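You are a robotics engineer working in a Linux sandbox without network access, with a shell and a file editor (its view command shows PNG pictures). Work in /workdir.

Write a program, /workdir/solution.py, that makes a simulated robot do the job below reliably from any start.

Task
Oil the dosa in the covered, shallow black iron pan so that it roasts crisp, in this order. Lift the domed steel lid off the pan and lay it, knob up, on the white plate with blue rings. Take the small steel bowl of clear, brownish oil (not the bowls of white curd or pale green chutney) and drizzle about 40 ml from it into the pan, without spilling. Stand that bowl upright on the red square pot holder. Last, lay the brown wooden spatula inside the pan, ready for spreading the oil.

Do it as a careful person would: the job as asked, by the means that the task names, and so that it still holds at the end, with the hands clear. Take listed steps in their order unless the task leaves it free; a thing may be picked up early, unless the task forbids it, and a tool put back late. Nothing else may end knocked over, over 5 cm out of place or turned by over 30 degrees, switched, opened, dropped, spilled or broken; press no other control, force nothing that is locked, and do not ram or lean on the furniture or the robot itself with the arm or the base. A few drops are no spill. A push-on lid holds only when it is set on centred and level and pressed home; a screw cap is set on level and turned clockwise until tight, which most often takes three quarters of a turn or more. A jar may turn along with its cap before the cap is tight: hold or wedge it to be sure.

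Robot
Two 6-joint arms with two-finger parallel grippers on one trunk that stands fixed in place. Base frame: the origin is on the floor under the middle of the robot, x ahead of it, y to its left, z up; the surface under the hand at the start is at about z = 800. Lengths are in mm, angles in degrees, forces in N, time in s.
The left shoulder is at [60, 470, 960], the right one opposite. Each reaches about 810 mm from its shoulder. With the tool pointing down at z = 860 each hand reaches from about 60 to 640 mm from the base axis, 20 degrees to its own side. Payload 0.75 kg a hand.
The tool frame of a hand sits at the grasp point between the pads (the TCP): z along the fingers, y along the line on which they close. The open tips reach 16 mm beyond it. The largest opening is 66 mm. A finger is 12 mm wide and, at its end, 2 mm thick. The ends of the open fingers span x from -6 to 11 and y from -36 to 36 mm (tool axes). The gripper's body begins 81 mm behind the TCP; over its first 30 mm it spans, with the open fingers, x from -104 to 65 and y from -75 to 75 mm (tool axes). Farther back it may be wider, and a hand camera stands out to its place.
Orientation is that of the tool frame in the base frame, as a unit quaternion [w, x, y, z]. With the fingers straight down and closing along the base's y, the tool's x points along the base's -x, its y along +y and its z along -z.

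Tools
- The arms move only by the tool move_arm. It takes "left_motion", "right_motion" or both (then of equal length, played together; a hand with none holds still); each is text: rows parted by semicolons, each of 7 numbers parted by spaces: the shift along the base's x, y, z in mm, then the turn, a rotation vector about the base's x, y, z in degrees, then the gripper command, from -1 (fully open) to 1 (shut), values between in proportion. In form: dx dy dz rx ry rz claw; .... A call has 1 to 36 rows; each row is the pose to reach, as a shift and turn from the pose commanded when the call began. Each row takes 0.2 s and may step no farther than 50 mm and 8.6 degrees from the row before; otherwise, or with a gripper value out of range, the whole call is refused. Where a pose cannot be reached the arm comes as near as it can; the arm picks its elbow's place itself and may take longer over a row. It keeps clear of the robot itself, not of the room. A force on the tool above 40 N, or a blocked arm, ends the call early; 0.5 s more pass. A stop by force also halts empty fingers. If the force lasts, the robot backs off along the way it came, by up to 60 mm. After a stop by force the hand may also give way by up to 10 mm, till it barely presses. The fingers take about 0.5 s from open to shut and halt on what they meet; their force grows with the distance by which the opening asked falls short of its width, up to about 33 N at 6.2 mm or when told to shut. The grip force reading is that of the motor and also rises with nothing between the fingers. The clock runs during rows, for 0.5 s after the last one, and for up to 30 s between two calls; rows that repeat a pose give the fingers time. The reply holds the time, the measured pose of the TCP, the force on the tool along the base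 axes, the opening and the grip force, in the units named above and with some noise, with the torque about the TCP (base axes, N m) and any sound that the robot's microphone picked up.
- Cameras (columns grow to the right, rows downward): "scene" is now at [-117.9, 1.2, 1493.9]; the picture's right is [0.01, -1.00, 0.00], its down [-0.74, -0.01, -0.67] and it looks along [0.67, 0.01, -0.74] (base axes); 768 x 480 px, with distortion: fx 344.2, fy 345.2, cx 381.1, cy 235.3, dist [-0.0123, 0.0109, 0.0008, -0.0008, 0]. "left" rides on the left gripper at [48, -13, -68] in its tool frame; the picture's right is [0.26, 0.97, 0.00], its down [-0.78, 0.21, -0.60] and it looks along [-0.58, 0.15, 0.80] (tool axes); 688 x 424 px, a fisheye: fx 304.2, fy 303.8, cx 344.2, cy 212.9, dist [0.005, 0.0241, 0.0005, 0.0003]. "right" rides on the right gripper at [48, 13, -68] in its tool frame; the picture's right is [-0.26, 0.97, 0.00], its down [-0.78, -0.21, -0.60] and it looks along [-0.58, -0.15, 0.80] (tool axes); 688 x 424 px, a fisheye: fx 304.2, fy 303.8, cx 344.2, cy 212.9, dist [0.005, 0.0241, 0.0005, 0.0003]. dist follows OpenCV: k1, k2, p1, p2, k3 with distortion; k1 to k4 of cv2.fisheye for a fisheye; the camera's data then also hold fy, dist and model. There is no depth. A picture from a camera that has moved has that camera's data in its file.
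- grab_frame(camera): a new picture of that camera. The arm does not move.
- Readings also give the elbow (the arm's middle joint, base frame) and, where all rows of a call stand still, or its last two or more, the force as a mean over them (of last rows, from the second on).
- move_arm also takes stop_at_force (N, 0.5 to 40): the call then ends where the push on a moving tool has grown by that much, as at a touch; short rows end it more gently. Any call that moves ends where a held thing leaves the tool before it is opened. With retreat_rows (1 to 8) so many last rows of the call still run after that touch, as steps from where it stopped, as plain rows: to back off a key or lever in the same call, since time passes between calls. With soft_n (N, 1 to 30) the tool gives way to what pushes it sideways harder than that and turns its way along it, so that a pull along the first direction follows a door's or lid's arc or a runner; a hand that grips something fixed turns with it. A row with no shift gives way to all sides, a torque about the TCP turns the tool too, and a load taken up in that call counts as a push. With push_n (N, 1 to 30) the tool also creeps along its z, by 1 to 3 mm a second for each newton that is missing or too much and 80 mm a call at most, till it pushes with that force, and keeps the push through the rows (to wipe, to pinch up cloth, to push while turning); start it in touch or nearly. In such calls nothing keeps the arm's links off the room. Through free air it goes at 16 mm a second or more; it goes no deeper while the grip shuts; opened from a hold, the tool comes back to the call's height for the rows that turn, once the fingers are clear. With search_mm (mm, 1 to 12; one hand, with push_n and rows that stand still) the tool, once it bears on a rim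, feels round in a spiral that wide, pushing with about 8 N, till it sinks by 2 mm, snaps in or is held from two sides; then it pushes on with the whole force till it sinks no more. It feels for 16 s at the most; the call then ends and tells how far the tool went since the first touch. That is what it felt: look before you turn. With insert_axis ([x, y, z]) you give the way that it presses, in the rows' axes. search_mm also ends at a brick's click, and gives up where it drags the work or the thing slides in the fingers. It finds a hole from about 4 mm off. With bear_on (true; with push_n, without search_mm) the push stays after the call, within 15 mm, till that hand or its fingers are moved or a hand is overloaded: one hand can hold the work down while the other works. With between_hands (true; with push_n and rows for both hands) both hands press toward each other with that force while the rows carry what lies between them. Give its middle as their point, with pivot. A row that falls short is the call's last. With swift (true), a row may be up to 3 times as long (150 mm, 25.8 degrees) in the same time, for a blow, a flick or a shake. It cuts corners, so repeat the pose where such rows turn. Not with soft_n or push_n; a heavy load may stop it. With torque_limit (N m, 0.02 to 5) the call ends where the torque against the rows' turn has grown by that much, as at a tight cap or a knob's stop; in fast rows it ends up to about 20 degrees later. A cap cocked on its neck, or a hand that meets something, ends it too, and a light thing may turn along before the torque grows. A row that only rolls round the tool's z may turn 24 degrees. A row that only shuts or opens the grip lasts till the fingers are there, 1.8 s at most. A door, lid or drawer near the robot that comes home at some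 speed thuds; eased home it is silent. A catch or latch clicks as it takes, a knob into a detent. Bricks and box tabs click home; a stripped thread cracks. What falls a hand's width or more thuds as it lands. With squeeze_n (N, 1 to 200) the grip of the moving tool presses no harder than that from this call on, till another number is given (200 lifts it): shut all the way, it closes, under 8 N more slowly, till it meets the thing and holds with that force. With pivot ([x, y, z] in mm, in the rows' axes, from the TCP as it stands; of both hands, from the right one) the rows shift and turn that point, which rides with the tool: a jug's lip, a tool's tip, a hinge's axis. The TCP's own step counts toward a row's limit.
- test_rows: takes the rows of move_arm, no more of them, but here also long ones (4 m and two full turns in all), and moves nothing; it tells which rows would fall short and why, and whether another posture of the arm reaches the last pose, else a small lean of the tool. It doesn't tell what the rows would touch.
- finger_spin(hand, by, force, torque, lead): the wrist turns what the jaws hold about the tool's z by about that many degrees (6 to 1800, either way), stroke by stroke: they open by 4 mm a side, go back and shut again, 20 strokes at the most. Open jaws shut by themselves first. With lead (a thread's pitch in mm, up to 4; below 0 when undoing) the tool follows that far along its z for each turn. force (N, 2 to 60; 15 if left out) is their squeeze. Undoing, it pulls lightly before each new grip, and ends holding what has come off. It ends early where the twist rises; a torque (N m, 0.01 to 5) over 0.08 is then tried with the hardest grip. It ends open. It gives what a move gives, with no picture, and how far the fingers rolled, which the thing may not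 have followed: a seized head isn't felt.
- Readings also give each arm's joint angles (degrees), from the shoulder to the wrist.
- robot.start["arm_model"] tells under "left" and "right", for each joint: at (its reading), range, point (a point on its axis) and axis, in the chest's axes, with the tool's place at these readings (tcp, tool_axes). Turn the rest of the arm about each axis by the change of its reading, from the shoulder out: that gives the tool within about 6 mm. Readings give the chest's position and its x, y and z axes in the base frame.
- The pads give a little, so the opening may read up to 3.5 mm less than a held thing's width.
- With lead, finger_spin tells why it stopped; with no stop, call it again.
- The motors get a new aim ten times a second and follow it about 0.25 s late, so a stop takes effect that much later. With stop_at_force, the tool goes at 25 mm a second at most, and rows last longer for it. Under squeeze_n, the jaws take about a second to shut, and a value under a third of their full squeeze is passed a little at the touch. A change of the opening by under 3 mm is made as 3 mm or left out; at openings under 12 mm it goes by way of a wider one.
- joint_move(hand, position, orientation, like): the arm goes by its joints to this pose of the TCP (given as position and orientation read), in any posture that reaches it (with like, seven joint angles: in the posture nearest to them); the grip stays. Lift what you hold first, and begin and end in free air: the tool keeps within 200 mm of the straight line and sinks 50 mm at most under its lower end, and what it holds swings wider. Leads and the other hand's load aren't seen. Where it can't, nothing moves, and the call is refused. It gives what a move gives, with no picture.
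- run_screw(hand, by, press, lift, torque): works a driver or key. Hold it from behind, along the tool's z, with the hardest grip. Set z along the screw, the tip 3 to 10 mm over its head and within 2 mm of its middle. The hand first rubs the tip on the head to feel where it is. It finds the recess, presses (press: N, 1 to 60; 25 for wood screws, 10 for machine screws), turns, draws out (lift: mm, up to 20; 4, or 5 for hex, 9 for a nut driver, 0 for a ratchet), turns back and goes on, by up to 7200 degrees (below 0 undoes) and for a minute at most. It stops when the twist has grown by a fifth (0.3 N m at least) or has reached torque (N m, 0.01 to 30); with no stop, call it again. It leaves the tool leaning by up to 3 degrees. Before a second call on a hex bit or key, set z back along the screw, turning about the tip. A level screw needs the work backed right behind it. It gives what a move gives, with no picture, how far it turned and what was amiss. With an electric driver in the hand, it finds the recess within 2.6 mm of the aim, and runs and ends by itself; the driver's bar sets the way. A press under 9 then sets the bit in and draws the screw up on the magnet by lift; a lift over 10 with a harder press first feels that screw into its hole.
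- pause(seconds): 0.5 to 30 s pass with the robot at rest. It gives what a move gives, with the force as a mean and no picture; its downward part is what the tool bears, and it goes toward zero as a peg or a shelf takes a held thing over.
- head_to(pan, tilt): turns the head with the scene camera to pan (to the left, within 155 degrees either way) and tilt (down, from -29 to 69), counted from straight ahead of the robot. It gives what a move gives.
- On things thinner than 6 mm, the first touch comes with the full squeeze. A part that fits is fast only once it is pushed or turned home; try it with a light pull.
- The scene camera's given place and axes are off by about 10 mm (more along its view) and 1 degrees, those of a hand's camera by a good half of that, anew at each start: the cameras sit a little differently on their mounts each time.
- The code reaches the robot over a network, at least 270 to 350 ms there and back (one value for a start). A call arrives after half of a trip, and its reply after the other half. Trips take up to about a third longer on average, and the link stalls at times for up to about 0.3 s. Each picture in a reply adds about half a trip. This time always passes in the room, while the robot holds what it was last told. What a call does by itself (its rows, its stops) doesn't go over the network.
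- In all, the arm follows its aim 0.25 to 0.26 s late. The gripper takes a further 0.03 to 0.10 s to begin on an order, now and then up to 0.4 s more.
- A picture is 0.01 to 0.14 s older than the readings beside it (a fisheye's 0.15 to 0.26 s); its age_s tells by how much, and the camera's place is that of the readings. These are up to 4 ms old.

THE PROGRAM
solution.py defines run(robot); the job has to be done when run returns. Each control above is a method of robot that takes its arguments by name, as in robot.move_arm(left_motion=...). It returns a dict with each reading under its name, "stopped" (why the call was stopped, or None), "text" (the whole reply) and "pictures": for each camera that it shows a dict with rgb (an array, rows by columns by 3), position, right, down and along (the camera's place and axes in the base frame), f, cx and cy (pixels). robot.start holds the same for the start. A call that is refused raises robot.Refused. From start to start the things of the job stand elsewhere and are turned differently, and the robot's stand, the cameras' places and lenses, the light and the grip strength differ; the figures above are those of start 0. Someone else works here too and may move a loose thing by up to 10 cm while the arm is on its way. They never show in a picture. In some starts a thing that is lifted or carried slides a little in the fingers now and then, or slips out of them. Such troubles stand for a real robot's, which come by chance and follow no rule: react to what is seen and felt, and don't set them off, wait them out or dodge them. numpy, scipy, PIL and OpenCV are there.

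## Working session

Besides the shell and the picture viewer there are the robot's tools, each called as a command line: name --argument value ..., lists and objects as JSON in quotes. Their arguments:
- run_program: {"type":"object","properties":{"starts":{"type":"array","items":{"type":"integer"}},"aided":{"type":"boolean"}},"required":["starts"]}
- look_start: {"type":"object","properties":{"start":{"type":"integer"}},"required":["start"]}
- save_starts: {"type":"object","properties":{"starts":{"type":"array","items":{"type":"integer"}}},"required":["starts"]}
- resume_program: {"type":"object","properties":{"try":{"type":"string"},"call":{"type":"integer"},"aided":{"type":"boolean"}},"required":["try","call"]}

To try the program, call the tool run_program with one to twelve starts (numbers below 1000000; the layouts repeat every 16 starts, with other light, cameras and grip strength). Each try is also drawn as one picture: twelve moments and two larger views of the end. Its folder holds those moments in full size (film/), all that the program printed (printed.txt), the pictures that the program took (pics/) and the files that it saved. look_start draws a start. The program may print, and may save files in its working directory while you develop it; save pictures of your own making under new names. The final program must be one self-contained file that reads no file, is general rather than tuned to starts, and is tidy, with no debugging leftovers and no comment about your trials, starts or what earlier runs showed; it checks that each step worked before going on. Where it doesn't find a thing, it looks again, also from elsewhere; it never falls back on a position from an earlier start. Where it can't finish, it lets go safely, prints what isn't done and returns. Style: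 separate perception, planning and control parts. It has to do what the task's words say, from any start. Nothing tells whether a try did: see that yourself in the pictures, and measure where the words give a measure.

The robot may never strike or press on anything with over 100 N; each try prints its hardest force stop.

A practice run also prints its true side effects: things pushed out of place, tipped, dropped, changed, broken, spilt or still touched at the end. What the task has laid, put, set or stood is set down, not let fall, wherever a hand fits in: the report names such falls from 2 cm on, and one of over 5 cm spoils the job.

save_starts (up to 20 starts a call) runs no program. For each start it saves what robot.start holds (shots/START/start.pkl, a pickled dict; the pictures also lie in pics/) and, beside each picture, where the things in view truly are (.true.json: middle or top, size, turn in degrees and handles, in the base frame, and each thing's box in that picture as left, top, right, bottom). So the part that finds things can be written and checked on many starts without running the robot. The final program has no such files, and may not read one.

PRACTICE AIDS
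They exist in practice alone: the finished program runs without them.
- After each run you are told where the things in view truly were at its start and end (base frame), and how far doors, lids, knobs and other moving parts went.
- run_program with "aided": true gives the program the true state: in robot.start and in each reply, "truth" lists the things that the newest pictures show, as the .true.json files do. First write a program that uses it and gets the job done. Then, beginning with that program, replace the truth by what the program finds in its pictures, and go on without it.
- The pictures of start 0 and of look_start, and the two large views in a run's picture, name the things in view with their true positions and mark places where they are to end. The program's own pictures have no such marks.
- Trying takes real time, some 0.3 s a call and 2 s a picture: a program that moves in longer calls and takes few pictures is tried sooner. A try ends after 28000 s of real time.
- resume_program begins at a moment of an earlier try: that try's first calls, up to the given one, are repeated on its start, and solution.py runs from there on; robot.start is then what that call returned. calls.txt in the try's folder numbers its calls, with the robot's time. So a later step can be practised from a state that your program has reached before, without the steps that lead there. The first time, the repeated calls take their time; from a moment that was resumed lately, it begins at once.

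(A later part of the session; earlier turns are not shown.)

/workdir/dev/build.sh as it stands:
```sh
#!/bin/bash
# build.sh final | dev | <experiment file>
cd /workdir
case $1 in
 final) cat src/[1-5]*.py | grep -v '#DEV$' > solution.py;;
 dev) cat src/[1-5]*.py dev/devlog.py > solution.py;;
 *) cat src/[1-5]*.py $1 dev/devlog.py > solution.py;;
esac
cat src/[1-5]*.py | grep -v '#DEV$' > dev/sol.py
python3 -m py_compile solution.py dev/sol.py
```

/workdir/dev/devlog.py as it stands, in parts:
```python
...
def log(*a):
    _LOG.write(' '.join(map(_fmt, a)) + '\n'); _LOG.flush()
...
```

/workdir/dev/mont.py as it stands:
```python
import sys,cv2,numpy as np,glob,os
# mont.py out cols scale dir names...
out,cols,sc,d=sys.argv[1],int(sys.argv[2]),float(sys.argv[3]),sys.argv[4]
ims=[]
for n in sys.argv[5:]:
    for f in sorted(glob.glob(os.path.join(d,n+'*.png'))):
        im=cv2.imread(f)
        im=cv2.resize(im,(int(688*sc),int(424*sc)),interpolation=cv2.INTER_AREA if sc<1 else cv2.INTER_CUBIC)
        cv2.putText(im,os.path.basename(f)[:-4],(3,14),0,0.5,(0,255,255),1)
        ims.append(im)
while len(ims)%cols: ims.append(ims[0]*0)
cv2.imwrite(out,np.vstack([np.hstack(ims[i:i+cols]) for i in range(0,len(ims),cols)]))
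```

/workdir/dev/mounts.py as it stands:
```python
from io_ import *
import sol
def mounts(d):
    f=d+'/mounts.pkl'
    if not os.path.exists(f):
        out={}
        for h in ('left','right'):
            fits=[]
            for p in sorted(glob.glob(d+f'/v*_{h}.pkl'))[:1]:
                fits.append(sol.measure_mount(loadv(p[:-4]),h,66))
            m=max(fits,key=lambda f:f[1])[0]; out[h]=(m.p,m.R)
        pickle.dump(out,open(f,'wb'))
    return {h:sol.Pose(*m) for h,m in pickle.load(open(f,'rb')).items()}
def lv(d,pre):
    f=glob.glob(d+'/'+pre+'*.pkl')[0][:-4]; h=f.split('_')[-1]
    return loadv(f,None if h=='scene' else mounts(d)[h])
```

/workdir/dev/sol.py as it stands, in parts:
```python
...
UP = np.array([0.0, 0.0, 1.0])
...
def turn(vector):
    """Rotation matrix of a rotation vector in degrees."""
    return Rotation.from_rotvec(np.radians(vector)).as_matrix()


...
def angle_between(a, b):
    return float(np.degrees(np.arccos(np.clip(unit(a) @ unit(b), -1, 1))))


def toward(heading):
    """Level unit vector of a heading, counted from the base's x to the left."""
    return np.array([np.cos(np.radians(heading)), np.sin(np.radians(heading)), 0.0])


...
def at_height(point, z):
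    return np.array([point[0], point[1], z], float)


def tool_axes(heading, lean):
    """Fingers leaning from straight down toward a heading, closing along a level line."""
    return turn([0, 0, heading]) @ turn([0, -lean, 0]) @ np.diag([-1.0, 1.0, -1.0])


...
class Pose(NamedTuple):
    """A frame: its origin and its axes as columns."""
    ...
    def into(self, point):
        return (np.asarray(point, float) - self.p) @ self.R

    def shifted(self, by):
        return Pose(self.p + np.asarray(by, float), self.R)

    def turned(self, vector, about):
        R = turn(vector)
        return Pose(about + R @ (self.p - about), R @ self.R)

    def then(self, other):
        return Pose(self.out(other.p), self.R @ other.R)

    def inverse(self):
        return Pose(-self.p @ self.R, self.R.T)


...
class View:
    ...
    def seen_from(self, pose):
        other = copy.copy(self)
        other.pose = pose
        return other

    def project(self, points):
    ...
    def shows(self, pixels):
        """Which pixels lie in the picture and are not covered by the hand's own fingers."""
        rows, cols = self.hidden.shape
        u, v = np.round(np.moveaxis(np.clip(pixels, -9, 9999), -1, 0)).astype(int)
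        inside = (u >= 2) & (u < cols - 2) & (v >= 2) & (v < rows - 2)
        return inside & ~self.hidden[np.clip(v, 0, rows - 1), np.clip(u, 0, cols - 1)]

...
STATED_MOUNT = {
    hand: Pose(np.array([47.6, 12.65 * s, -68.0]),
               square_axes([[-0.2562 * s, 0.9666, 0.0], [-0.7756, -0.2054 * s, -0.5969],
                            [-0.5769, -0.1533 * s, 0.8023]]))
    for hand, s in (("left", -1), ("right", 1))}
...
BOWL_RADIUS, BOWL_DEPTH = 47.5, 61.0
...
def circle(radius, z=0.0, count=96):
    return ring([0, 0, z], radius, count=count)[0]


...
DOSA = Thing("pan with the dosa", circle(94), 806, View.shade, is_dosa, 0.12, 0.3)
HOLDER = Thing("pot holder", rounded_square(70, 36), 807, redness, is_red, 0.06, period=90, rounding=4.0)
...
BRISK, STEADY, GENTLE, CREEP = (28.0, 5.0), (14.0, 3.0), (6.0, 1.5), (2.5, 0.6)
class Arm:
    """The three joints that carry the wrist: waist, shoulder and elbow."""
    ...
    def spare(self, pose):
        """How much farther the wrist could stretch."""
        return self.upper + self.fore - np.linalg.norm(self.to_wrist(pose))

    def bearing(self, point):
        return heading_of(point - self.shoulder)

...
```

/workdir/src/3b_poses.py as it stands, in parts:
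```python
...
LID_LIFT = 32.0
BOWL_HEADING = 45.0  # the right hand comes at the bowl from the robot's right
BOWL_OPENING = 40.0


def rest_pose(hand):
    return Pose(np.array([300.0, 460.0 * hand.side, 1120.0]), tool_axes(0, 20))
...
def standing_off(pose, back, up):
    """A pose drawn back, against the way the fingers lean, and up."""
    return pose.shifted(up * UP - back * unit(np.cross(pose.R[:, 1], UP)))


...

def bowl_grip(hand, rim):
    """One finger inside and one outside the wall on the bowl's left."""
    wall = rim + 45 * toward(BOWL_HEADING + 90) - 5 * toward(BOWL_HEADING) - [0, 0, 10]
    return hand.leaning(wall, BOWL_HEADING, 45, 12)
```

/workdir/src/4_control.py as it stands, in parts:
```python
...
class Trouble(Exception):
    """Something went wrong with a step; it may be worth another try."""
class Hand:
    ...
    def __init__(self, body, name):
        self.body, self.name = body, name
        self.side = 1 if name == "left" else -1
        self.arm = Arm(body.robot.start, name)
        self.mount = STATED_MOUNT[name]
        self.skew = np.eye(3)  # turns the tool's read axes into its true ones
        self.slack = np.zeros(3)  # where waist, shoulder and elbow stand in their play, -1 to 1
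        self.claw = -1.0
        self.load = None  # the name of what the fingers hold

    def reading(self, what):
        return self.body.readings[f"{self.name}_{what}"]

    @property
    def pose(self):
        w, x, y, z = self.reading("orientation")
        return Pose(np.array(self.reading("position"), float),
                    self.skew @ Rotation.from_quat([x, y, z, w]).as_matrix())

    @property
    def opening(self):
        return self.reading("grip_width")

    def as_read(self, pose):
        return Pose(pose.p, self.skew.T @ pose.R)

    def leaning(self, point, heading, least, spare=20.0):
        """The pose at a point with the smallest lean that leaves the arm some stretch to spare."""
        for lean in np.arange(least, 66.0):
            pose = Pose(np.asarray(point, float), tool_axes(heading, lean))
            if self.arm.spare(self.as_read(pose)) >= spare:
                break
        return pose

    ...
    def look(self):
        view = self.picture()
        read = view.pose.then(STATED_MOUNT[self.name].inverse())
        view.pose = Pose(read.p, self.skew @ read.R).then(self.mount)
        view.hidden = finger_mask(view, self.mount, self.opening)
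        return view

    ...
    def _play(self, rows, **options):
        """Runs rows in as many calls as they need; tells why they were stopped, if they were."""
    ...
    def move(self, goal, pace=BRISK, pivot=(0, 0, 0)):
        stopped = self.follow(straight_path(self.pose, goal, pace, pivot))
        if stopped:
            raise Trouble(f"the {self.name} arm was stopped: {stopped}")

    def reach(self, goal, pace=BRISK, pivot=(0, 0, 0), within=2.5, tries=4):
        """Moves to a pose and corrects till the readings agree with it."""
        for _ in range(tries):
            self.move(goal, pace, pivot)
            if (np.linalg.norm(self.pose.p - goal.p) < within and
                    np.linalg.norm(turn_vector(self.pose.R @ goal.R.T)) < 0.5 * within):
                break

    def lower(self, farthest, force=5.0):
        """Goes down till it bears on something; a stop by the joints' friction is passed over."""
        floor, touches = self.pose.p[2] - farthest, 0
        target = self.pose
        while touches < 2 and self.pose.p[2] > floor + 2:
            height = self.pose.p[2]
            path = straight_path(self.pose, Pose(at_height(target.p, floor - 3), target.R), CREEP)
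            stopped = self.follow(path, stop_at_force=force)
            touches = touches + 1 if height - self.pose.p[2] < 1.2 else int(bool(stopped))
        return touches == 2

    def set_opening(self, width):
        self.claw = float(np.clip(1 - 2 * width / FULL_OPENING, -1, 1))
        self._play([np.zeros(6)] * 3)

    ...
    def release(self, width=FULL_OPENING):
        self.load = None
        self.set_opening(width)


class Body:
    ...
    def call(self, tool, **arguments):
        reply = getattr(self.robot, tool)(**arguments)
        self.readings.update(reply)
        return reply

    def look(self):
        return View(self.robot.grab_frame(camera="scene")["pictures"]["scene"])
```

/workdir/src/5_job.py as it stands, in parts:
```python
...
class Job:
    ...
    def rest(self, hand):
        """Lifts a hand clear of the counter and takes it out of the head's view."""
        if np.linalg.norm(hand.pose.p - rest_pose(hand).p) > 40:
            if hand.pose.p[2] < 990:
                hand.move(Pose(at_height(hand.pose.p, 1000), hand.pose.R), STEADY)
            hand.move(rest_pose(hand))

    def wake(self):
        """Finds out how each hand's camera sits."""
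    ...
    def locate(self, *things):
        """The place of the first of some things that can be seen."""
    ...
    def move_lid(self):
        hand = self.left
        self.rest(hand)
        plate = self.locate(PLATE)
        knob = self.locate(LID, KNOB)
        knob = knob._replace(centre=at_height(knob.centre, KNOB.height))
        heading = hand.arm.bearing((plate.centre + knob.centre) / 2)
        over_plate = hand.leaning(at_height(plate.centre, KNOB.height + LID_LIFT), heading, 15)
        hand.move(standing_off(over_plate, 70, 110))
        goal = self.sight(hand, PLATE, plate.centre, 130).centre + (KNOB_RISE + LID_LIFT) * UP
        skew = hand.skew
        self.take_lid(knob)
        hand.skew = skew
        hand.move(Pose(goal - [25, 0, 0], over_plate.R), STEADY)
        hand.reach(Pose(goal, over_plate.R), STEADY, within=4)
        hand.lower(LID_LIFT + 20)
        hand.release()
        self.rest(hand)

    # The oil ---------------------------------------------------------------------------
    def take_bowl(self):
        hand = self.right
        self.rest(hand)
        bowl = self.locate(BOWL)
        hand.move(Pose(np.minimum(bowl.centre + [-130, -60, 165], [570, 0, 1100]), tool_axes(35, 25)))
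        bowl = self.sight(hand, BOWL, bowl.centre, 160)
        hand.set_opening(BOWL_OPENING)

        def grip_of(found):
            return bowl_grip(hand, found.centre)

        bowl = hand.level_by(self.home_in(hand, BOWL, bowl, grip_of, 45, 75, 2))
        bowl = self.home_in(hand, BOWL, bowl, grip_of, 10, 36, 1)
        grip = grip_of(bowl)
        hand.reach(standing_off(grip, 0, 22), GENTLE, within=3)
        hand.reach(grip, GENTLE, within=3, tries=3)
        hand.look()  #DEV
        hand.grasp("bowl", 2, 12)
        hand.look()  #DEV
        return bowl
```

View /tmp/a.png

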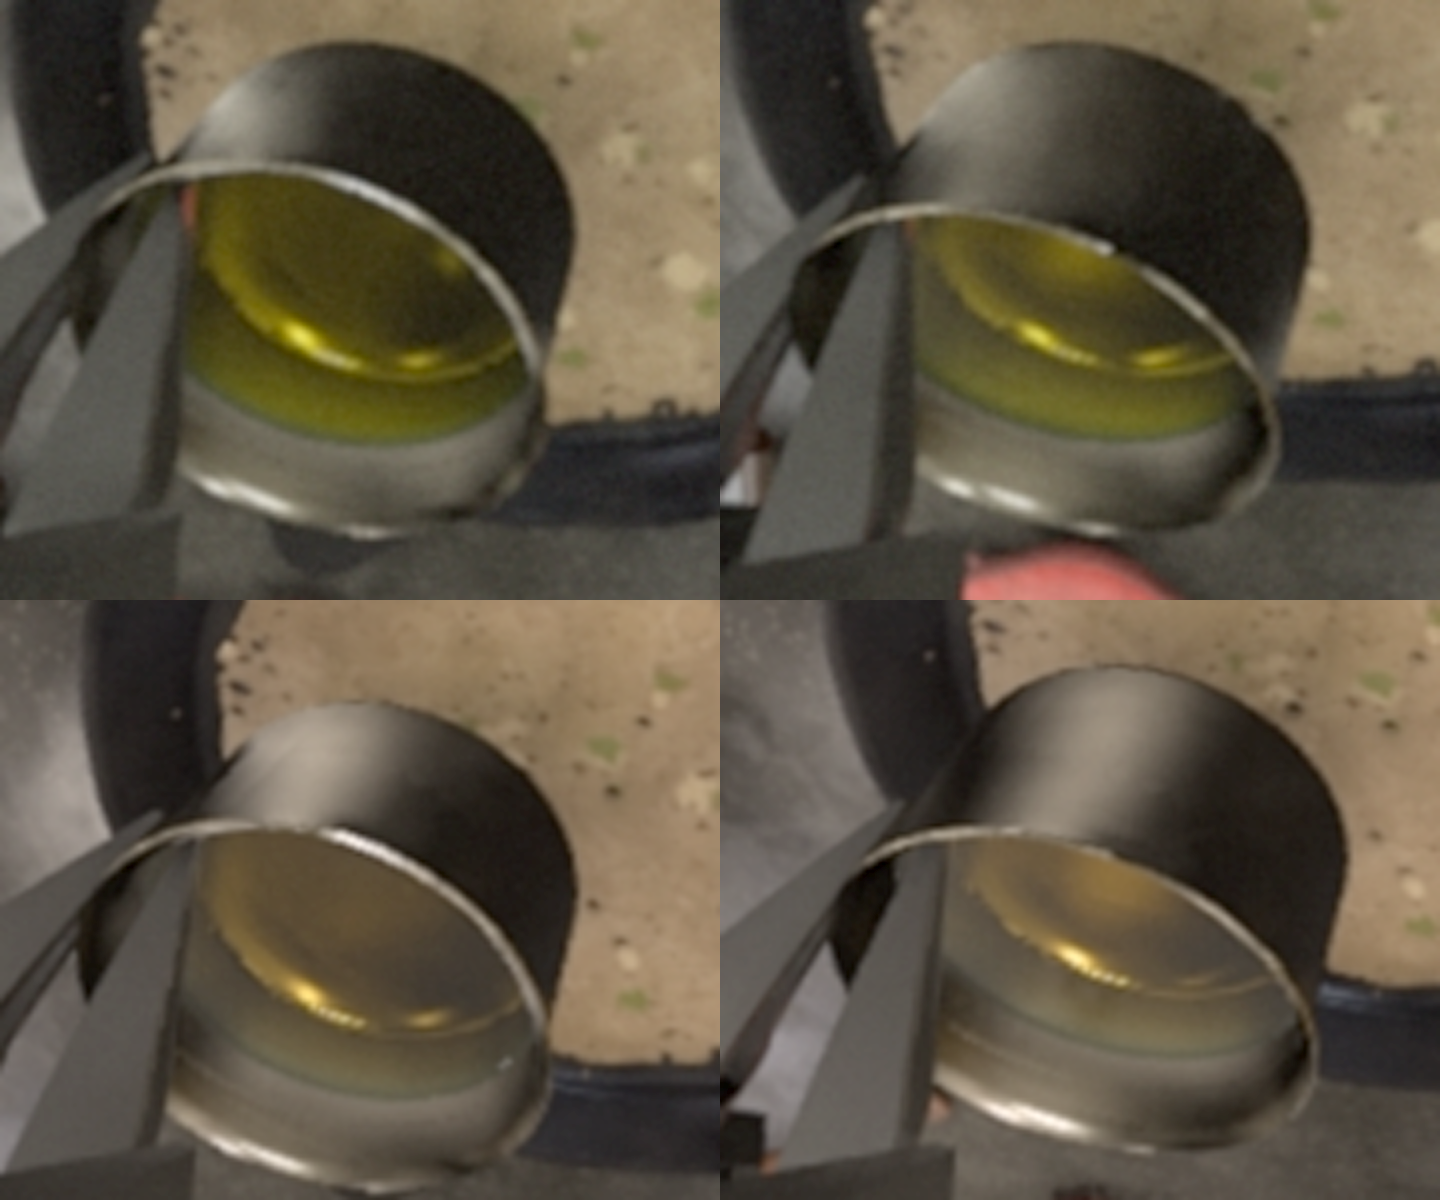

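```bash
cd /workdir && mkdir -p /tmp/g && rm -f /tmp/g/* && for p in v043 v048 v050; do cp runs/010_start16/${p}_right.png /tmp/g/a16_$p.png; done; for p in v039 v043 v045; do cp runs/010_start21/${p}_right.png /tmp/g/a21_$p.png; done; for p in v038 v041 v043; do cp runs/010_start24/${p}_right.png /tmp/g/a24_$p.png; done; python3 dev/mont.py /tmp/m.png 3 0.85 /tmp/g a
```

```text
(no output)
```

View /tmp/m.png

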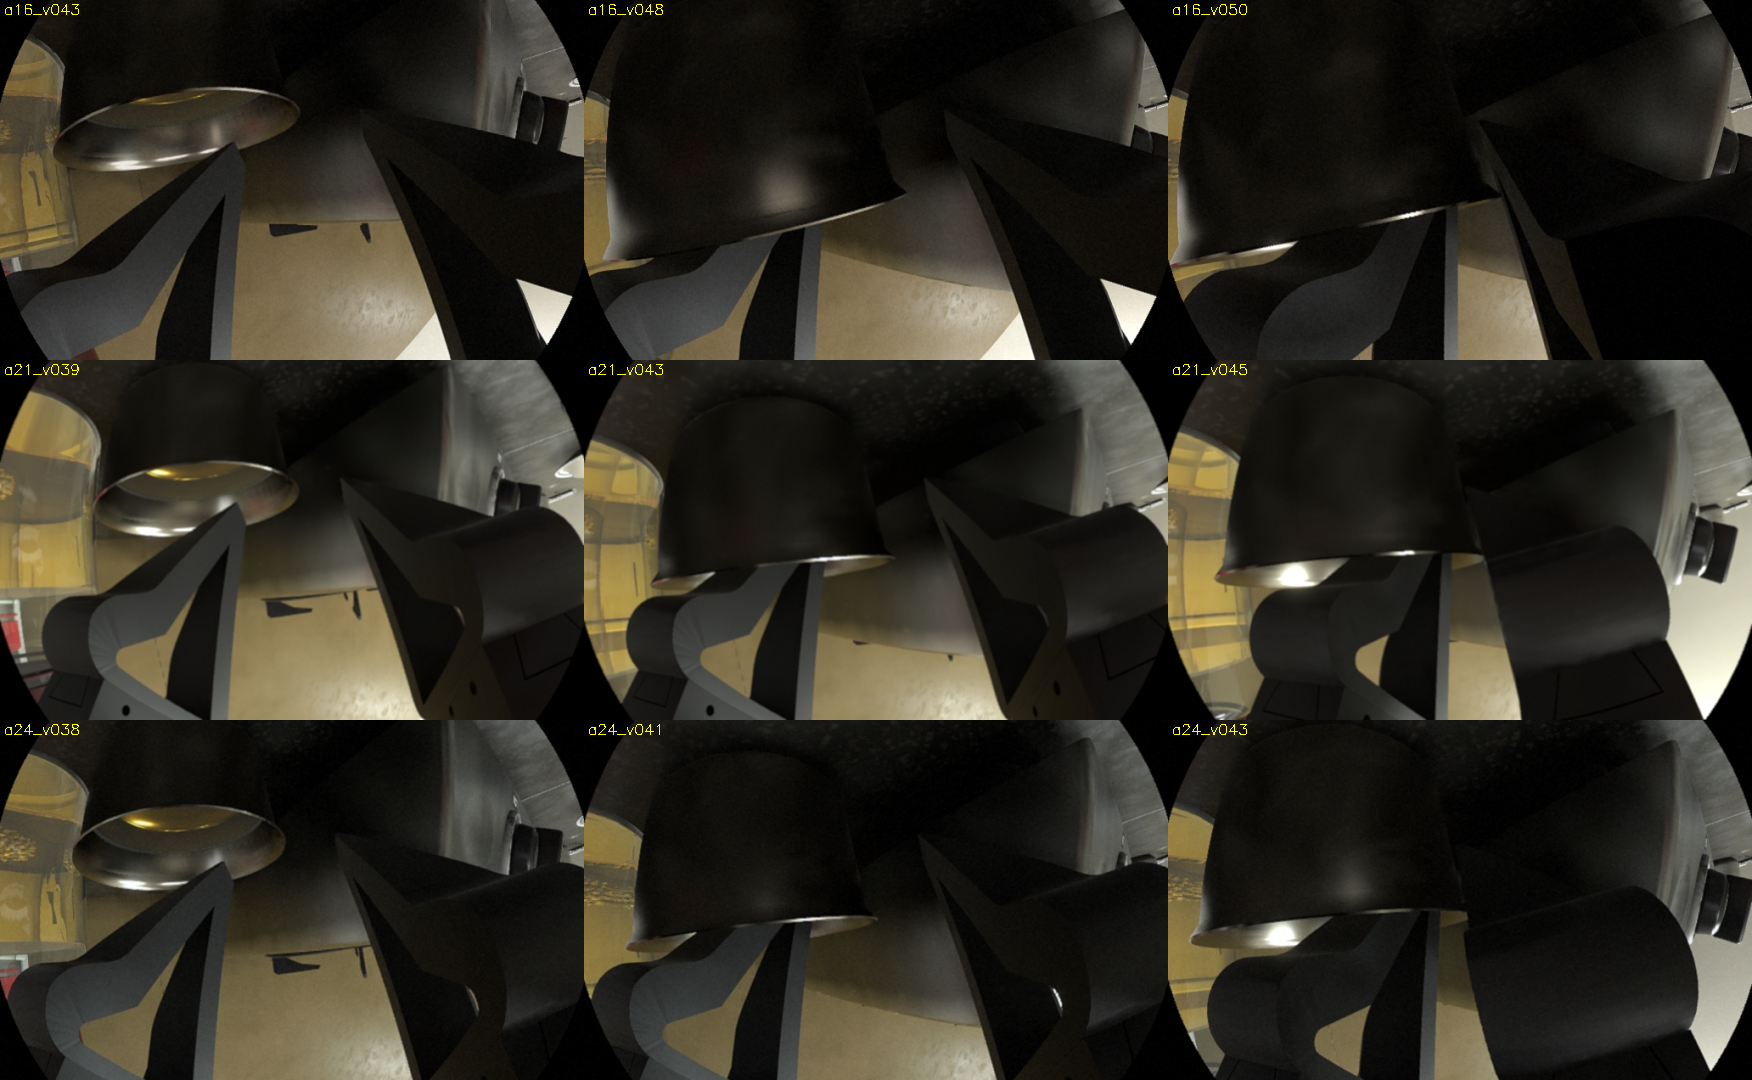

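```bash
cd /workdir/dev && cat > t21.py <<'E'
from mounts import *
from sol import *
import json
st=pickle.load(open('/workdir/shots/0/start.pkl','rb'))
a=Arm(st,'right'); print(a.upper,a.fore,a.hand,a.shoulder)
print(st['arm_model']['right']['range'])
for s in range(16):
    t=json.load(open(glob.glob(f'/workdir/shots/{s}/*scene*.true.json')[0] if glob.glob(f'/workdir/shots/{s}/*scene*.true.json') else glob.glob(f'/workdir/shots/{s}/pics/*scene*.true.json')[0]))
    t={o['name']:o for o in (t if isinstance(t,list) else t['things'])}
    if s==0:
        for o in t.values(): print(o['name'],o.get('centre'),o.get('size'))
    b=np.array(t['steel oil bowl']['centre'],float)
    out=[]
    for off in (0,-8):
      for L in (46,54,60,64):
        p=at_height(b,861-9+0.6*(L-46))+45*toward(135)+off*toward(45)
        out.append(a.spare(Pose(p,tool_axes(45,L))))
    print(s,b[:2],np.array(out))
for sp in (12,16,20,25,30,40):
    d=a.upper+a.fore-sp; print(sp,np.degrees(np.arccos((d*d-a.upper**2-a.fore**2)/(2*a.upper*a.fore))))
E
python3 t21.py
```

```text
305.8526769541179 300.03436469844587 199.81213676851567 [  59.9 -470.1  960.1]
[[-175.0, 175.0], [-104.0, 70.0], [0.0, 0.0], [2.0, 178.0], [-175.0, 175.0], [-105.0, 126.0], [-175.0, 175.0]]
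steel pan lid [450.0, 50.0, 852.0] [232.0, 232.0, 64.0]
dinner plate [430.0, 370.0, 812.0] [260.0, 260.0, 24.0]
steel oil bowl [738.0, -116.0, 831.0] [96.0, 94.0, 62.0]
iron dosa pan [450.0, 50.0, 813.0] [351.0, 251.0, 26.0]
pot holder [478.0, -285.0, 806.0] [142.0, 161.0, 12.0]
wooden spatula [303.0, -297.0, 807.0] [227.0, 39.0, 15.0]
oil spoon [615.0, -150.0, 807.0] [140.0, 29.0, 14.0]
right burner knob [638.0, 76.0, 881.0] None
0 [ 738. -116.] [-9.3  8.4 19.4 25.5 -1.6 16.  27.  33.1]
1 [ 688. -216.] [ 77.1  94.1 104.5 110.3  84.4 101.3 111.7 117.5]
2 [ 738. -166.] [12.2 29.4 40.1 46.1 19.6 36.8 47.5 53.4]
3 [ 688. -166.] [57.7 75.2 86.1 92.1 65.2 82.7 93.5 99.6]
4 [ 688. -166.] [57.7 75.2 86.1 92.1 65.2 82.7 93.5 99.6]
5 [ 688. -166.] [57.7 75.2 86.1 92.1 65.2 82.7 93.5 99.6]
6 [ 688. -166.] [57.7 75.2 86.1 92.1 65.2 82.7 93.5 99.6]
7 [ 688. -166.] [57.7 75.2 86.1 92.1 65.2 82.7 93.5 99.6]
8 [ 688. -166.] [57.7 75.2 86.1 92.1 65.2 82.7 93.5 99.6]
9 [ 688. -166.] [57.7 75.2 86.1 92.1 65.2 82.7 93.5 99.6]
10 [ 688. -166.] [57.7 75.2 86.1 92.1 65.2 82.7 93.5 99.6]
11 [ 688. -116.] [34.5 52.5 63.6 69.8 42.3 60.2 71.3 77.5]
12 [ 688. -166.] [57.7 75.2 86.1 92.1 65.2 82.7 93.5 99.6]
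13 [ 688. -116.] [34.5 52.5 63.6 69.8 42.3 60.2 71.3 77.5]
14 [ 688. -216.] [ 77.1  94.1 104.5 110.3  84.4 101.3 111.7 117.5]
15 [ 688. -116.] [34.5 52.5 63.6 69.8 42.3 60.2 71.3 77.5]
12 22.845576415032795
16 26.394446253774124
20 29.52631309287324
25 33.03445445864477
30 36.21275876326792
40 41.87371735612637
```

```bash
cd /workdir/dev && cat > t22.py <<'E'
from mounts import *
from sol import *
from scipy.spatial import cKDTree
def box(x,y,z,s=10):
    return np.stack(np.meshgrid(*[np.linspace(a,b,int((b-a)/s)+2) for a,b in (x,y,z)]),-1).reshape(-1,3)
def hand(op):
    return np.vstack([box((-40,65),(-75,75),(-135,-81)),box((-104,-40),(-30,30),(-135,-80)),box((-45,45),(-45,45),(-220,-135)),
      box((-6,11),(-op/2-3,op/2+3),(0,16)),box((-25,20),(-op/2-35,op/2+35),(-81,-30)),box((-15,15),(-op/2-15,op/2+15),(-30,0))])
c=np.array([0,0,0.]); lip=c+47*toward(-5)
st=pickle.load(open('/workdir/shots/0/start.pkl','rb'))
v=lv('/workdir/runs/010_start21','v057')
for az,dist,off,lean,hl in [(90,240,45,28,-75),(100,210,45,20,-70),(100,200,50,25,-70),(100,200,50,15,-70),(110,200,50,20,-60),(100,180,50,20,-70),(100,180,55,20,-70),(110,180,55,20,-60),(110,170,55,15,-60),(110,170,50,15,-60),(120,170,50,15,-50)]:
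    Rl=tool_axes(hl,lean); eye=c+dist*(np.sin(np.radians(off))*toward(az)+np.cos(np.radians(off))*UP)
    Lp=Pose(eye-Rl@STATED_MOUNT['left'].p,Rl); T=cKDTree(Lp.out(hand(66)))
    out=[]
    for rl in (46,60):
      g=Pose(c+45*toward(175)-[0,0,9],tool_axes(85,rl)).turned(-6*toward(85),c)
      out.append(np.array([T.query(g.turned(a*toward(85),lip).out(hand(6)))[0].min() for a in (0,15,25,35,45)]))
    vv=v.seen_from(Lp.then(STATED_MOUNT['left'])); px=vv.project(np.vstack([circle(47.5),circle(42,-61)]))
    print(az,dist,off,lean,hl,*out,px.min(0),px.max(0),'hidden',(~v.shows(px)).mean().round(2),'tcp',Lp.p)
E
python3 t22.py
```

```text
90 240 45 28 -75 [64.2 60.4 60.6 68.8 79.2] [95.  92.3 91.9 98.8 88.6] [208.2   4. ] [332.5 129.7] hidden 0.0 tcp [ 31.4 101.5 132. ]
100 210 45 20 -70 [38.2 32.3 40.5 30.7 35.6] [67.2 64.  66.3 50.9 52.5] [209.2  42.2] [344.4 181.9] hidden 0.08 tcp [  9.4  86.7 100.9]
100 200 50 25 -70 [36.7 40.5 41.1 30.8 34.3] [68.3 70.2 63.9 51.2 49.5] [202.8  33.1] [346.2 179.3] hidden 0.08 tcp [ 9.9 87.7 87. ]
100 200 50 15 -70 [38.  29.3 19.2  5.1  9. ] [69.7 52.7 41.1 30.  37.1] [192.3  85.6] [333.  231.5] hidden 0.23 tcp [ 7.  95.5 75.2]
110 200 50 20 -60 [26.  34.9 29.3 18.8 25.3] [57.9 63.9 51.9 39.8 45.7] [197.6  59.4] [339.4 205.4] hidden 0.12 tcp [-7.5 91.4 80.9]
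100 180 50 20 -70 [24.4 22.4 12.   1.6  5.5] [54.7 47.5 34.9 20.9 26.9] [190.3  49.4] [347.  209.3] hidden 0.11 tcp [11.2 76.2 68.1]
100 180 55 20 -70 [37.  19.4  9.5  3.6 10.2] [63.2 41.7 32.2 27.3 36.6] [181.9  70.5] [339.1 230.5] hidden 0.2 tcp [ 9.5 85.6 55.6]
110 180 55 20 -60 [26.6 19.6  9.7  1.3 15.6] [57.  41.9 32.4 27.8 31.6] [181.9  70.5] [339.1 230.5] hidden 0.21 tcp [-5.5 86.  55.6]
110 170 55 15 -60 [19.2  3.3  0.8  1.9  7.4] [44.8 21.8 16.6 19.8 28.1] [172.3  90.6] [337.6 258.7] hidden 0.27 tcp [-4.9 82.1 44.1]
110 170 50 15 -60 [12.   4.   3.1  1.7  0.9] [42.6 27.5 16.7  8.8 18.3] [180.8  69.9] [346.1 237.7] hidden 0.19 tcp [-1.8 73.6 55.9]
120 170 50 15 -50 [1.1 3.3 3.2 1.9 3.3] [32.3 23.8 18.5 10.6 15.2] [180.8  69.9] [346.1 237.7] hidden 0.19 tcp [-14.6  72.2  55.9]
```

```bash
cd /workdir && python3 - <<'E'
import re
p='src/4_control.py'; s=open(p).read()
a=s.index("    def lower(self"); b=s.index("    def set_opening")
s=s[:a]+'''    def lower(self, gap):
        """Sets the load down on what lies about gap below it.

        The soft joints tell the touch better than the force reading does: the hand stays behind
        its aim, and presses with about a newton for each millimetre of that lag."""
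        floor = self.pose.p[2] - gap - 30
        self.move(self.pose.shifted(-(gap - 4) * UP), GENTLE)
        sunk = []
        while len(sunk) < 3 or sum(sunk[-3:]) > 3.0:
            if self.pose.p[2] < floor:
                raise Trouble(f"there is nothing under the {self.load}")
            height = self.pose.p[2]
            self.move(self.pose.shifted(-3.5 * UP), CREEP)
            sunk.append(height - self.pose.p[2])
        self._play([np.r_[0, 0, 6.0, 0, 0, 0]] * 2)

'''+s[b:]
s=s.replace('''        self.load = None  # the name of what the fingers hold
''','''        self.load = None  # the name of what the fingers hold
        self.held = None  # its pose in the tool frame
''')
s=s.replace('''    def lower(self, gap):''','''    @property
    def load_pose(self):
        return self.pose.then(self.held)

    def carry(self, goal, pace, within=4.0, tries=2):
        """Takes the load to a pose."""
        self.reach(goal.then(self.held.inverse()), pace, self.held.p, within, tries)

    def lower(self, gap):''')
open(p,'w').write(s)

p='src/3b_poses.py'; s=open(p).read()
a=s.index("def bowl_grip")
s=s[:a]+'''def bowl_grip(hand, rim):
    """One finger inside and one outside the wall on the bowl's left. The more the fingers have
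    to lean, the less deep they can go before the inner one meets the rim behind it."""
    wall = rim + 45 * toward(BOWL_HEADING + 90) - 3 * toward(BOWL_HEADING)
    pose = hand.leaning(wall, BOWL_HEADING, 45, 23)
    return pose.shifted((0.6 * (angle_between(pose.R[:, 2], -UP) - 45) - 8.5) * UP)


def upright(centre, heading):
    return Pose(np.asarray(centre, float), turn([0, 0, heading]))


def tipped(bowl, angle):
    """A bowl tipped about its lip, which lies opposite the fingers."""
    return bowl.turned(angle * bowl.R[:, 0], bowl.out([0, -BOWL_RADIUS, 0]))


def pouring_place(dosa):
    """The oil runs down the outer wall, so the lip stands a little beyond the dosa's middle."""
    return upright(at_height(dosa + 32 * toward(POUR_HEADING + 90), POUR_HEIGHT), POUR_HEADING)


def watch_pose(hand, rim):
    """The left camera looks into the held bowl from the side, clear of the other hand."""
    axes = tool_axes(POUR_HEADING - 167, 27)
    return Pose(rim + 160 * toward(POUR_HEADING + 15) + 145 * UP - axes @ hand.mount.p, axes)


'''
s=s.replace('''BOWL_OPENING = 40.0
''','''BOWL_OPENING = 40.0
BOWL_SAG = 7.0  # how far the bowl rolls in the fingers as they take its weight
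POUR_HEADING, POUR_HEIGHT = 85.0, 896.0
''')
open(p,'w').write(s)

p='src/5_job.py'; s=open(p).read()
s=s.replace('''        hand.move(Pose(goal - [25, 0, 0], over_plate.R), STEADY)
        hand.reach(Pose(goal, over_plate.R), STEADY, within=4)
        hand.lower(LID_LIFT + 20)
        hand.release()
        self.rest(hand)
''','''        hand.move(Pose(goal - [25, 0, 0], over_plate.R), STEADY)
        hand.reach(Pose(goal, over_plate.R), STEADY, within=4)
        self.body.look()  #DEV
        hand.lower(LID_LIFT)
        hand.release()
        self.rest(hand)
''')
s=s.replace('''        hand.look()  #DEV
        return bowl
''','''        hand.held = Pose(hand.pose.into(bowl.centre), hand.pose.R.T @ turn([0, 0, BOWL_HEADING]))
        hand.held = hand.held.turned(BOWL_SAG * hand.held.R[:, 0], np.zeros(3))
        hand.carry(upright(bowl.centre + 25 * UP, BOWL_HEADING), GENTLE)
        hand.look()  #DEV
        hand.carry(upright(bowl.centre + [-120, -15, 28], BOWL_HEADING + 10), GENTLE, tries=1)
''')
open(p,'w').write(s)
E
cat > dev/e9.py <<'E'
def run(robot):
    J=Job(robot); B=J.body; L,R=J.left,J.right
    J.wake(); J.move_lid()
    pan=J.locate(DOSA)
    J.take_bowl()
    up=pouring_place(pan.centre)
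    w=watch_pose(L,up.p)
    L.move(Pose(w.p+[0,0,10],tool_axes(POUR_HEADING-167,5))); L.look()
    L.reach(w,STEADY,within=5,tries=2); L.look()
    R.carry(Pose(up.p+[30,-25,6],up.R),(9,1.5),tries=1); R.carry(up,GENTLE); log('STATE',repr(R.held.p.tolist()),repr(R.held.R.tolist()),repr(R.skew.tolist()),repr(L.skew.tolist()),up.p)
    L.look(); L.look()
    tr=lambda: robot.truth['steel oil bowl']
    for d,t in (([6,0,0],[3,0,0]),([0,6,-4],[0,3,0]),([-6,-4,4],[-3,-3,0])):
        R.carry(Pose(up.p+d,turn(t)@up.R),GENTLE,tries=1); L.look()
    R.carry(up,GENTLE); L.look()
    for a in (25,28,31,34):
        R.carry(tipped(up,a-6),(6,2),tries=1); R.carry(tipped(up,a),CREEP,within=1,tries=2)
        log('TILT',a,angle_between(R.load_pose.R[:,2],UP)); L.look(); B.call('pause',seconds=4); L.look()
        R.carry(up,(8,3)); B.call('pause',seconds=2); L.look()
    J.rest(L)
    h=J.locate(HOLDER)
    hd=R.arm.bearing(h.centre)+35
    R.carry(upright(at_height(up.p,906),85),GENTLE,tries=1)
    R.carry(upright(at_height(h.centre,898),hd),(9,1.5)); B.look()
    R.lower(25); R.release(BOWL_OPENING); R.look()
    c=R.load_pose.p
    R.move(standing_off(R.pose,15,45),GENTLE); R.look()
    R.move(Pose(c+[0,0,65]-74*toward(hd-25),tool_axes(hd,45)),STEADY); R.look()
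    J.rest(R); B.look()
E
bash dev/build.sh dev/e9.py
```

```text
(no output)
```

run_program --starts '[16,18,19,24]' --aided true

```text
start 16: the program crashed; ended at 110 s after 55 calls; force stops 1, the hardest at 40 N; side effects: oil bowl is still touched; picture: runs/011_start16/film.png
truly, at the start (base frame, mm): steel pan lid middle [450.0, 50.0, 852.0], turned -90.0 degrees; dinner plate middle [430.0, 370.0, 812.0], turned -90.0 degrees; steel oil bowl middle [738.0, -116.0, 831.0], turned -90.0 degrees; iron dosa pan middle [450.0, 50.0, 813.0], turned -90.0 degrees; pot holder middle [478.0, -285.0, 806.0], turned 89.0 degrees; wooden spatula middle [303.0, -297.0, 807.0], turned -121.0 degrees; oil spoon middle [615.0, -150.0, 807.0], turned 82.0 degrees; right burner knob middle [638.0, 75.0, 881.0], turned to 0.0 degrees (shut 0.0, open 170.0)
truly, at the end (base frame, mm): steel pan lid middle [429.0, 376.0, 851.0], turned -80.0 degrees; dinner plate middle [430.0, 370.0, 812.0], turned -90.0 degrees; steel oil bowl middle [731.0, -110.0, 836.0], turned -90.0 degrees; iron dosa pan middle [450.0, 50.0, 813.0], turned -90.0 degrees; pot holder middle [478.0, -285.0, 806.0], turned 89.0 degrees; wooden spatula middle [303.0, -297.0, 807.0], turned -121.0 degrees; oil spoon middle [615.0, -150.0, 807.0], turned 82.0 degrees; oil jar middle [771.0, -213.0, 874.0], turned -72.0 degrees; lid middle [771.0, -213.0, 940.0], turned -72.0 degrees; right burner knob middle [638.0, 75.0, 881.0], turned to 0.0 degrees (shut 0.0, open 170.0); drip tray middle [828.0, 76.0, 905.0], turned -70.0 degrees; burner head middle [828.0, 76.0, 913.0], turned -90.0 degrees; low pan support middle [828.0, 76.0, 925.0], turned -45.0 degrees; salt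 jar middle [836.0, -263.0, 860.0], turned -90.0 degrees; lid middle [836.0, -263.0, 913.0], turned -90.0 degrees; cinnamon jar middle [735.0, -345.0, 923.0], turned 180.0 degrees
truly, parts that move: right burner knob turns from 0 (shut) to 170 (open) degrees: 0 at the start, 0 to 0 on the way, 0 at the end; left burner knob turns from 0 (shut) to 170 (open) degrees: 0 at the start, 0 to 0 on the way, 0 at the end; middle burner knob turns from 0 (shut) to 170 (open) degrees: 0 at the start, 0 to 0 on the way, 0 at the end
Traceback (most recent call last):
  File "solution.py", line 1073, in run
    try: _real_run(_Spy(robot))
         ~~~~~~~~~^^^^^^^^^^^^^
  File "solution.py", line 1009, in run
    J.take_bowl()
    ~~~~~~~~~~~^^
  File "solution.py", line 1002, in take_bowl
    hand.carry(upright(bowl.centre + [-120, -15, 28], BOWL_HEADING + 10), GENTLE, tries=1)
    ~~~~~~~~~~^^^^^^^^^^^^^^^^^^^^^^^^^^^^^^^^^^^^^^^^^^^^^^^^^^^^^^^^^^^^^^^^^^^^^^^^^^^^
  File "solution.py", line 815, in carry
    self.reach(goal.then(self.held.inverse()), pace, self.held.p, within, tries)
    ~~~~~~~~~~^^^^^^^^^^^^^^^^^^^^^^^^^^^^^^^^^^^^^^^^^^^^^^^^^^^^^^^^^^^^^^^^^^
  File "solution.py", line 804, in reach
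    self.move(goal, pace, pivot)
    ~~~~~~~~~^^^^^^^^^^^^^^^^^^^
  File "solution.py", line 799, in move
    raise Trouble(f"the {self.name} arm was stopped: {stopped}")
<run_path>.Trouble: the right arm was stopped: stopped in row 3 (right hand): the force on the tool passed its limit at 40 N (the readings are from after the stop); the commanded pose is now the measured one

start 18: the program crashed; ended at 113 s after 54 calls; force stops 1, the hardest at 40 N; side effects: oil bowl is still touched; picture: runs/011_start18/film.png
truly, at the start (base frame, mm): steel pan lid middle [450.0, 0.0, 852.0], turned -90.0 degrees; dinner plate middle [495.0, 400.0, 812.0], turned -93.0 degrees; steel oil bowl middle [738.0, -166.0, 831.0], turned -90.0 degrees; iron dosa pan middle [450.0, 0.0, 813.0], turned -90.0 degrees; pot holder middle [471.0, -303.0, 806.0], turned 54.0 degrees; wooden spatula middle [298.0, -419.0, 807.0], turned -72.0 degrees; right burner knob middle [638.0, 26.0, 881.0], turned to 0.0 degrees (shut 0.0, open 170.0); middle burner knob middle [638.0, 257.0, 881.0], turned to 0.0 degrees (shut 0.0, open 170.0)
truly, at the end (base frame, mm): steel pan lid middle [494.0, 400.0, 851.0], turned -73.0 degrees; dinner plate middle [495.0, 400.0, 812.0], turned -93.0 degrees; steel oil bowl middle [728.0, -165.0, 846.0], turned -99.0 degrees; iron dosa pan middle [450.0, 0.0, 813.0], turned -90.0 degrees; pot holder middle [471.0, -303.0, 806.0], turned 54.0 degrees; wooden spatula middle [298.0, -419.0, 807.0], turned -72.0 degrees; oil spoon middle [615.0, -200.0, 807.0], turned 82.0 degrees; oil jar middle [772.0, -263.0, 874.0], turned -72.0 degrees; lid middle [772.0, -263.0, 940.0], turned -72.0 degrees; right burner knob middle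 [638.0, 26.0, 881.0], turned to 0.0 degrees (shut 0.0, open 170.0); drip tray middle [828.0, 27.0, 905.0], turned -70.0 degrees; burner head middle [828.0, 27.0, 913.0], turned -90.0 degrees; low pan support middle [828.0, 27.0, 925.0], turned -45.0 degrees; salt jar middle [836.0, -312.0, 860.0], turned -90.0 degrees; lid middle [836.0, -312.0, 913.0], turned -90.0 degrees; cinnamon jar middle [735.0, -395.0, 923.0], turned 180.0 degrees
truly, parts that move: right burner knob turns from 0 (shut) to 170 (open) degrees: 0 at the start, 0 to 0 on the way, 0 at the end; middle burner knob turns from 0 (shut) to 170 (open) degrees: 0 at the start, 0 to 0 on the way, 0 at the end; left burner knob turns from 0 (shut) to 170 (open) degrees: 0 at the start, 0 to 0 on the way, 0 at the end
Traceback (most recent call last):
  File "solution.py", line 1073, in run
    try: _real_run(_Spy(robot))
         ~~~~~~~~~^^^^^^^^^^^^^
  File "solution.py", line 1009, in run
    J.take_bowl()
    ~~~~~~~~~~~^^
  File "solution.py", line 1002, in take_bowl
    hand.carry(upright(bowl.centre + [-120, -15, 28], BOWL_HEADING + 10), GENTLE, tries=1)
    ~~~~~~~~~~^^^^^^^^^^^^^^^^^^^^^^^^^^^^^^^^^^^^^^^^^^^^^^^^^^^^^^^^^^^^^^^^^^^^^^^^^^^^
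  File "solution.py", line 815, in carry
    self.reach(goal.then(self.held.inverse()), pace, self.held.p, within, tries)
    ~~~~~~~~~~^^^^^^^^^^^^^^^^^^^^^^^^^^^^^^^^^^^^^^^^^^^^^^^^^^^^^^^^^^^^^^^^^^
  File "solution.py", line 804, in reach
    self.move(goal, pace, pivot)
    ~~~~~~~~~^^^^^^^^^^^^^^^^^^^
  File "solution.py", line 799, in move
    raise Trouble(f"the {self.name} arm was stopped: {stopped}")
<run_path>.Trouble: the right arm was stopped: stopped in row 3 (right hand): the force on the tool passed its limit at 40 N (the readings are from after the stop); the commanded pose is now the measured one

start 19: the program crashed; ended at 260 s after 126 calls; force stops 0; side effects: oil bowl tipped; pot holder tipped; spilled 100 ml or g; pot holder was pushed out of place; oil spoon was pushed out of place; oil bowl is still touched; picture: runs/011_start19/film.png
truly, at the start (base frame, mm): steel pan lid middle [400.0, 0.0, 852.0], turned -90.0 degrees; dinner plate middle [380.0, 320.0, 812.0], turned -90.0 degrees; steel oil bowl middle [688.0, -166.0, 831.0], turned -90.0 degrees; iron dosa pan middle [400.0, 0.0, 813.0], turned -90.0 degrees; pot holder middle [429.0, -301.0, 806.0], turned -88.0 degrees; wooden spatula middle [266.0, -354.0, 807.0], turned -74.0 degrees; right burner knob middle [588.0, 26.0, 881.0], turned to 0.0 degrees (shut 0.0, open 170.0); middle burner knob middle [588.0, 257.0, 881.0], turned to 0.0 degrees (shut 0.0, open 170.0); oil spoon middle [565.0, -200.0, 807.0], turned 82.0 degrees; low pan support middle [778.0, 27.0, 925.0], turned -45.0 degrees; burner head middle [778.0, 27.0, 913.0], turned -90.0 degrees; drip tray middle [778.0, 27.0, 905.0], turned -70.0 degrees
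truly, at the end (base frame, mm): steel pan lid middle [387.0, 322.0, 851.0], turned -76.0 degrees; dinner plate middle [380.0, 321.0, 812.0], turned -91.0 degrees; steel oil bowl middle [432.0, -233.0, 851.0], turned 11.0 degrees; iron dosa pan middle [400.0, 0.0, 813.0], turned -90.0 degrees; pot holder middle [-22.0, -29.0, 838.0], turned 54.0 degrees; wooden spatula middle [266.0, -354.0, 807.0], turned -74.0 degrees; oil spoon middle [510.0, -151.0, 807.0], turned 115.0 degrees; iron turner middle [260.0, 491.0, 804.0], turned -90.0 degrees; cinnamon jar middle [685.0, -395.0, 923.0], turned -180.0 degrees; oil jar middle [722.0, -263.0, 874.0], turned -72.0 degrees; lid middle [685.0, -395.0, 957.0], turned 180.0 degrees; lid middle [722.0, -263.0, 940.0], turned -72.0 degrees; right burner knob middle [588.0, 26.0, 881.0], turned to 0.0 degrees (shut 0.0, open 170.0); left burner knob middle [588.0, 483.0, 881.0], turned to 0.0 degrees (shut 0.0, open 170.0); paprika jar middle [690.0, -395.0, 1045.0], turned -180.0 degrees; salt jar middle [786.0, -312.0, 860.0], turned -90.0 degrees
truly, parts that move: right burner knob turns from 0 (shut) to 170 (open) degrees: 0 at the start, 0 to 0 on the way, 0 at the end; middle burner knob turns from 0 (shut) to 170 (open) degrees: 0 at the start, 0 to 0 on the way, 0 at the end; left burner knob turns from 0 (shut) to 170 (open) degrees: 0 at the start, 0 to 0 on the way, 0 at the end
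Traceback (most recent call last):
  File "solution.py", line 1073, in run
    try: _real_run(_Spy(robot))
         ~~~~~~~~~^^^^^^^^^^^^^
  File "solution.py", line 1029, in run
    R.lower(25); R.release(BOWL_OPENING); R.look()
    ~~~~~~~^^^^
  File "solution.py", line 827, in lower
    raise Trouble(f"there is nothing under the {self.load}")
<run_path>.Trouble: there is nothing under the bowl

start 24: the program crashed; ended at 231 s after 110 calls; force stops 0; side effects: oil bowl is still touched; picture: runs/011_start24/film.png
truly, at the start (base frame, mm): steel pan lid middle [400.0, 0.0, 852.0], turned -90.0 degrees; dinner plate middle [380.0, 320.0, 812.0], turned -90.0 degrees; steel oil bowl middle [688.0, -166.0, 831.0], turned -90.0 degrees; iron dosa pan middle [400.0, 0.0, 813.0], turned -90.0 degrees; pot holder middle [444.0, -374.0, 806.0], turned 85.0 degrees; wooden spatula middle [272.0, -348.0, 807.0], turned 64.0 degrees; right burner knob middle [588.0, 25.0, 881.0], turned to 0.0 degrees (shut 0.0, open 170.0); middle burner knob middle [588.0, 257.0, 881.0], turned to 0.0 degrees (shut 0.0, open 170.0); oil spoon middle [565.0, -200.0, 807.0], turned 82.0 degrees; low pan support middle [778.0, 26.0, 925.0], turned -45.0 degrees; burner head middle [778.0, 26.0, 913.0], turned -90.0 degrees; drip tray middle [778.0, 26.0, 905.0], turned -70.0 degrees
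truly, at the end (base frame, mm): steel pan lid middle [399.0, 330.0, 852.0], turned -82.0 degrees; dinner plate middle [382.0, 321.0, 812.0], turned -90.0 degrees; steel oil bowl middle [358.0, -11.0, 866.0], turned -57.0 degrees; iron dosa pan middle [400.0, 0.0, 813.0], turned -90.0 degrees; pot holder middle [444.0, -374.0, 806.0], turned 85.0 degrees; wooden spatula middle [272.0, -348.0, 807.0], turned 64.0 degrees; ragi dosa middle [400.0, 0.0, 805.0], its own corners [[370.0, 92.0, 805.0], [304.0, -12.0, 805.0], [412.0, -95.0, 805.0], [496.0, 2.0, 805.0]], 100% lying open; right burner knob middle [588.0, 25.0, 881.0], turned to 0.0 degrees (shut 0.0, open 170.0); oil spoon middle [565.0, -200.0, 807.0], turned 82.0 degrees; iron turner middle [260.0, 491.0, 804.0], turned -90.0 degrees; left burner knob middle [588.0, 483.0, 881.0], turned to 0.0 degrees (shut 0.0, open 170.0); middle burner knob middle [588.0, 257.0, 881.0], turned to 0.0 degrees (shut 0.0, open 170.0)
truly, parts that move: right burner knob turns from 0 (shut) to 170 (open) degrees: 0 at the start, 0 to 0 on the way, 0 at the end; middle burner knob turns from 0 (shut) to 170 (open) degrees: 0 at the start, 0 to 0 on the way, 0 at the end; left burner knob turns from 0 (shut) to 170 (open) degrees: 0 at the start, 0 to 0 on the way, 0 at the end
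Traceback (most recent call last):
  File "solution.py", line 1073, in run
    try: _real_run(_Spy(robot))
         ~~~~~~~~~^^^^^^^^^^^^^
  File "solution.py", line 1025, in run
    h=J.locate(HOLDER)
  File "solution.py", line 920, in locate
    raise Trouble(f"the {things[0].name} was not found")
<run_path>.Trouble: the pot holder was not found
```

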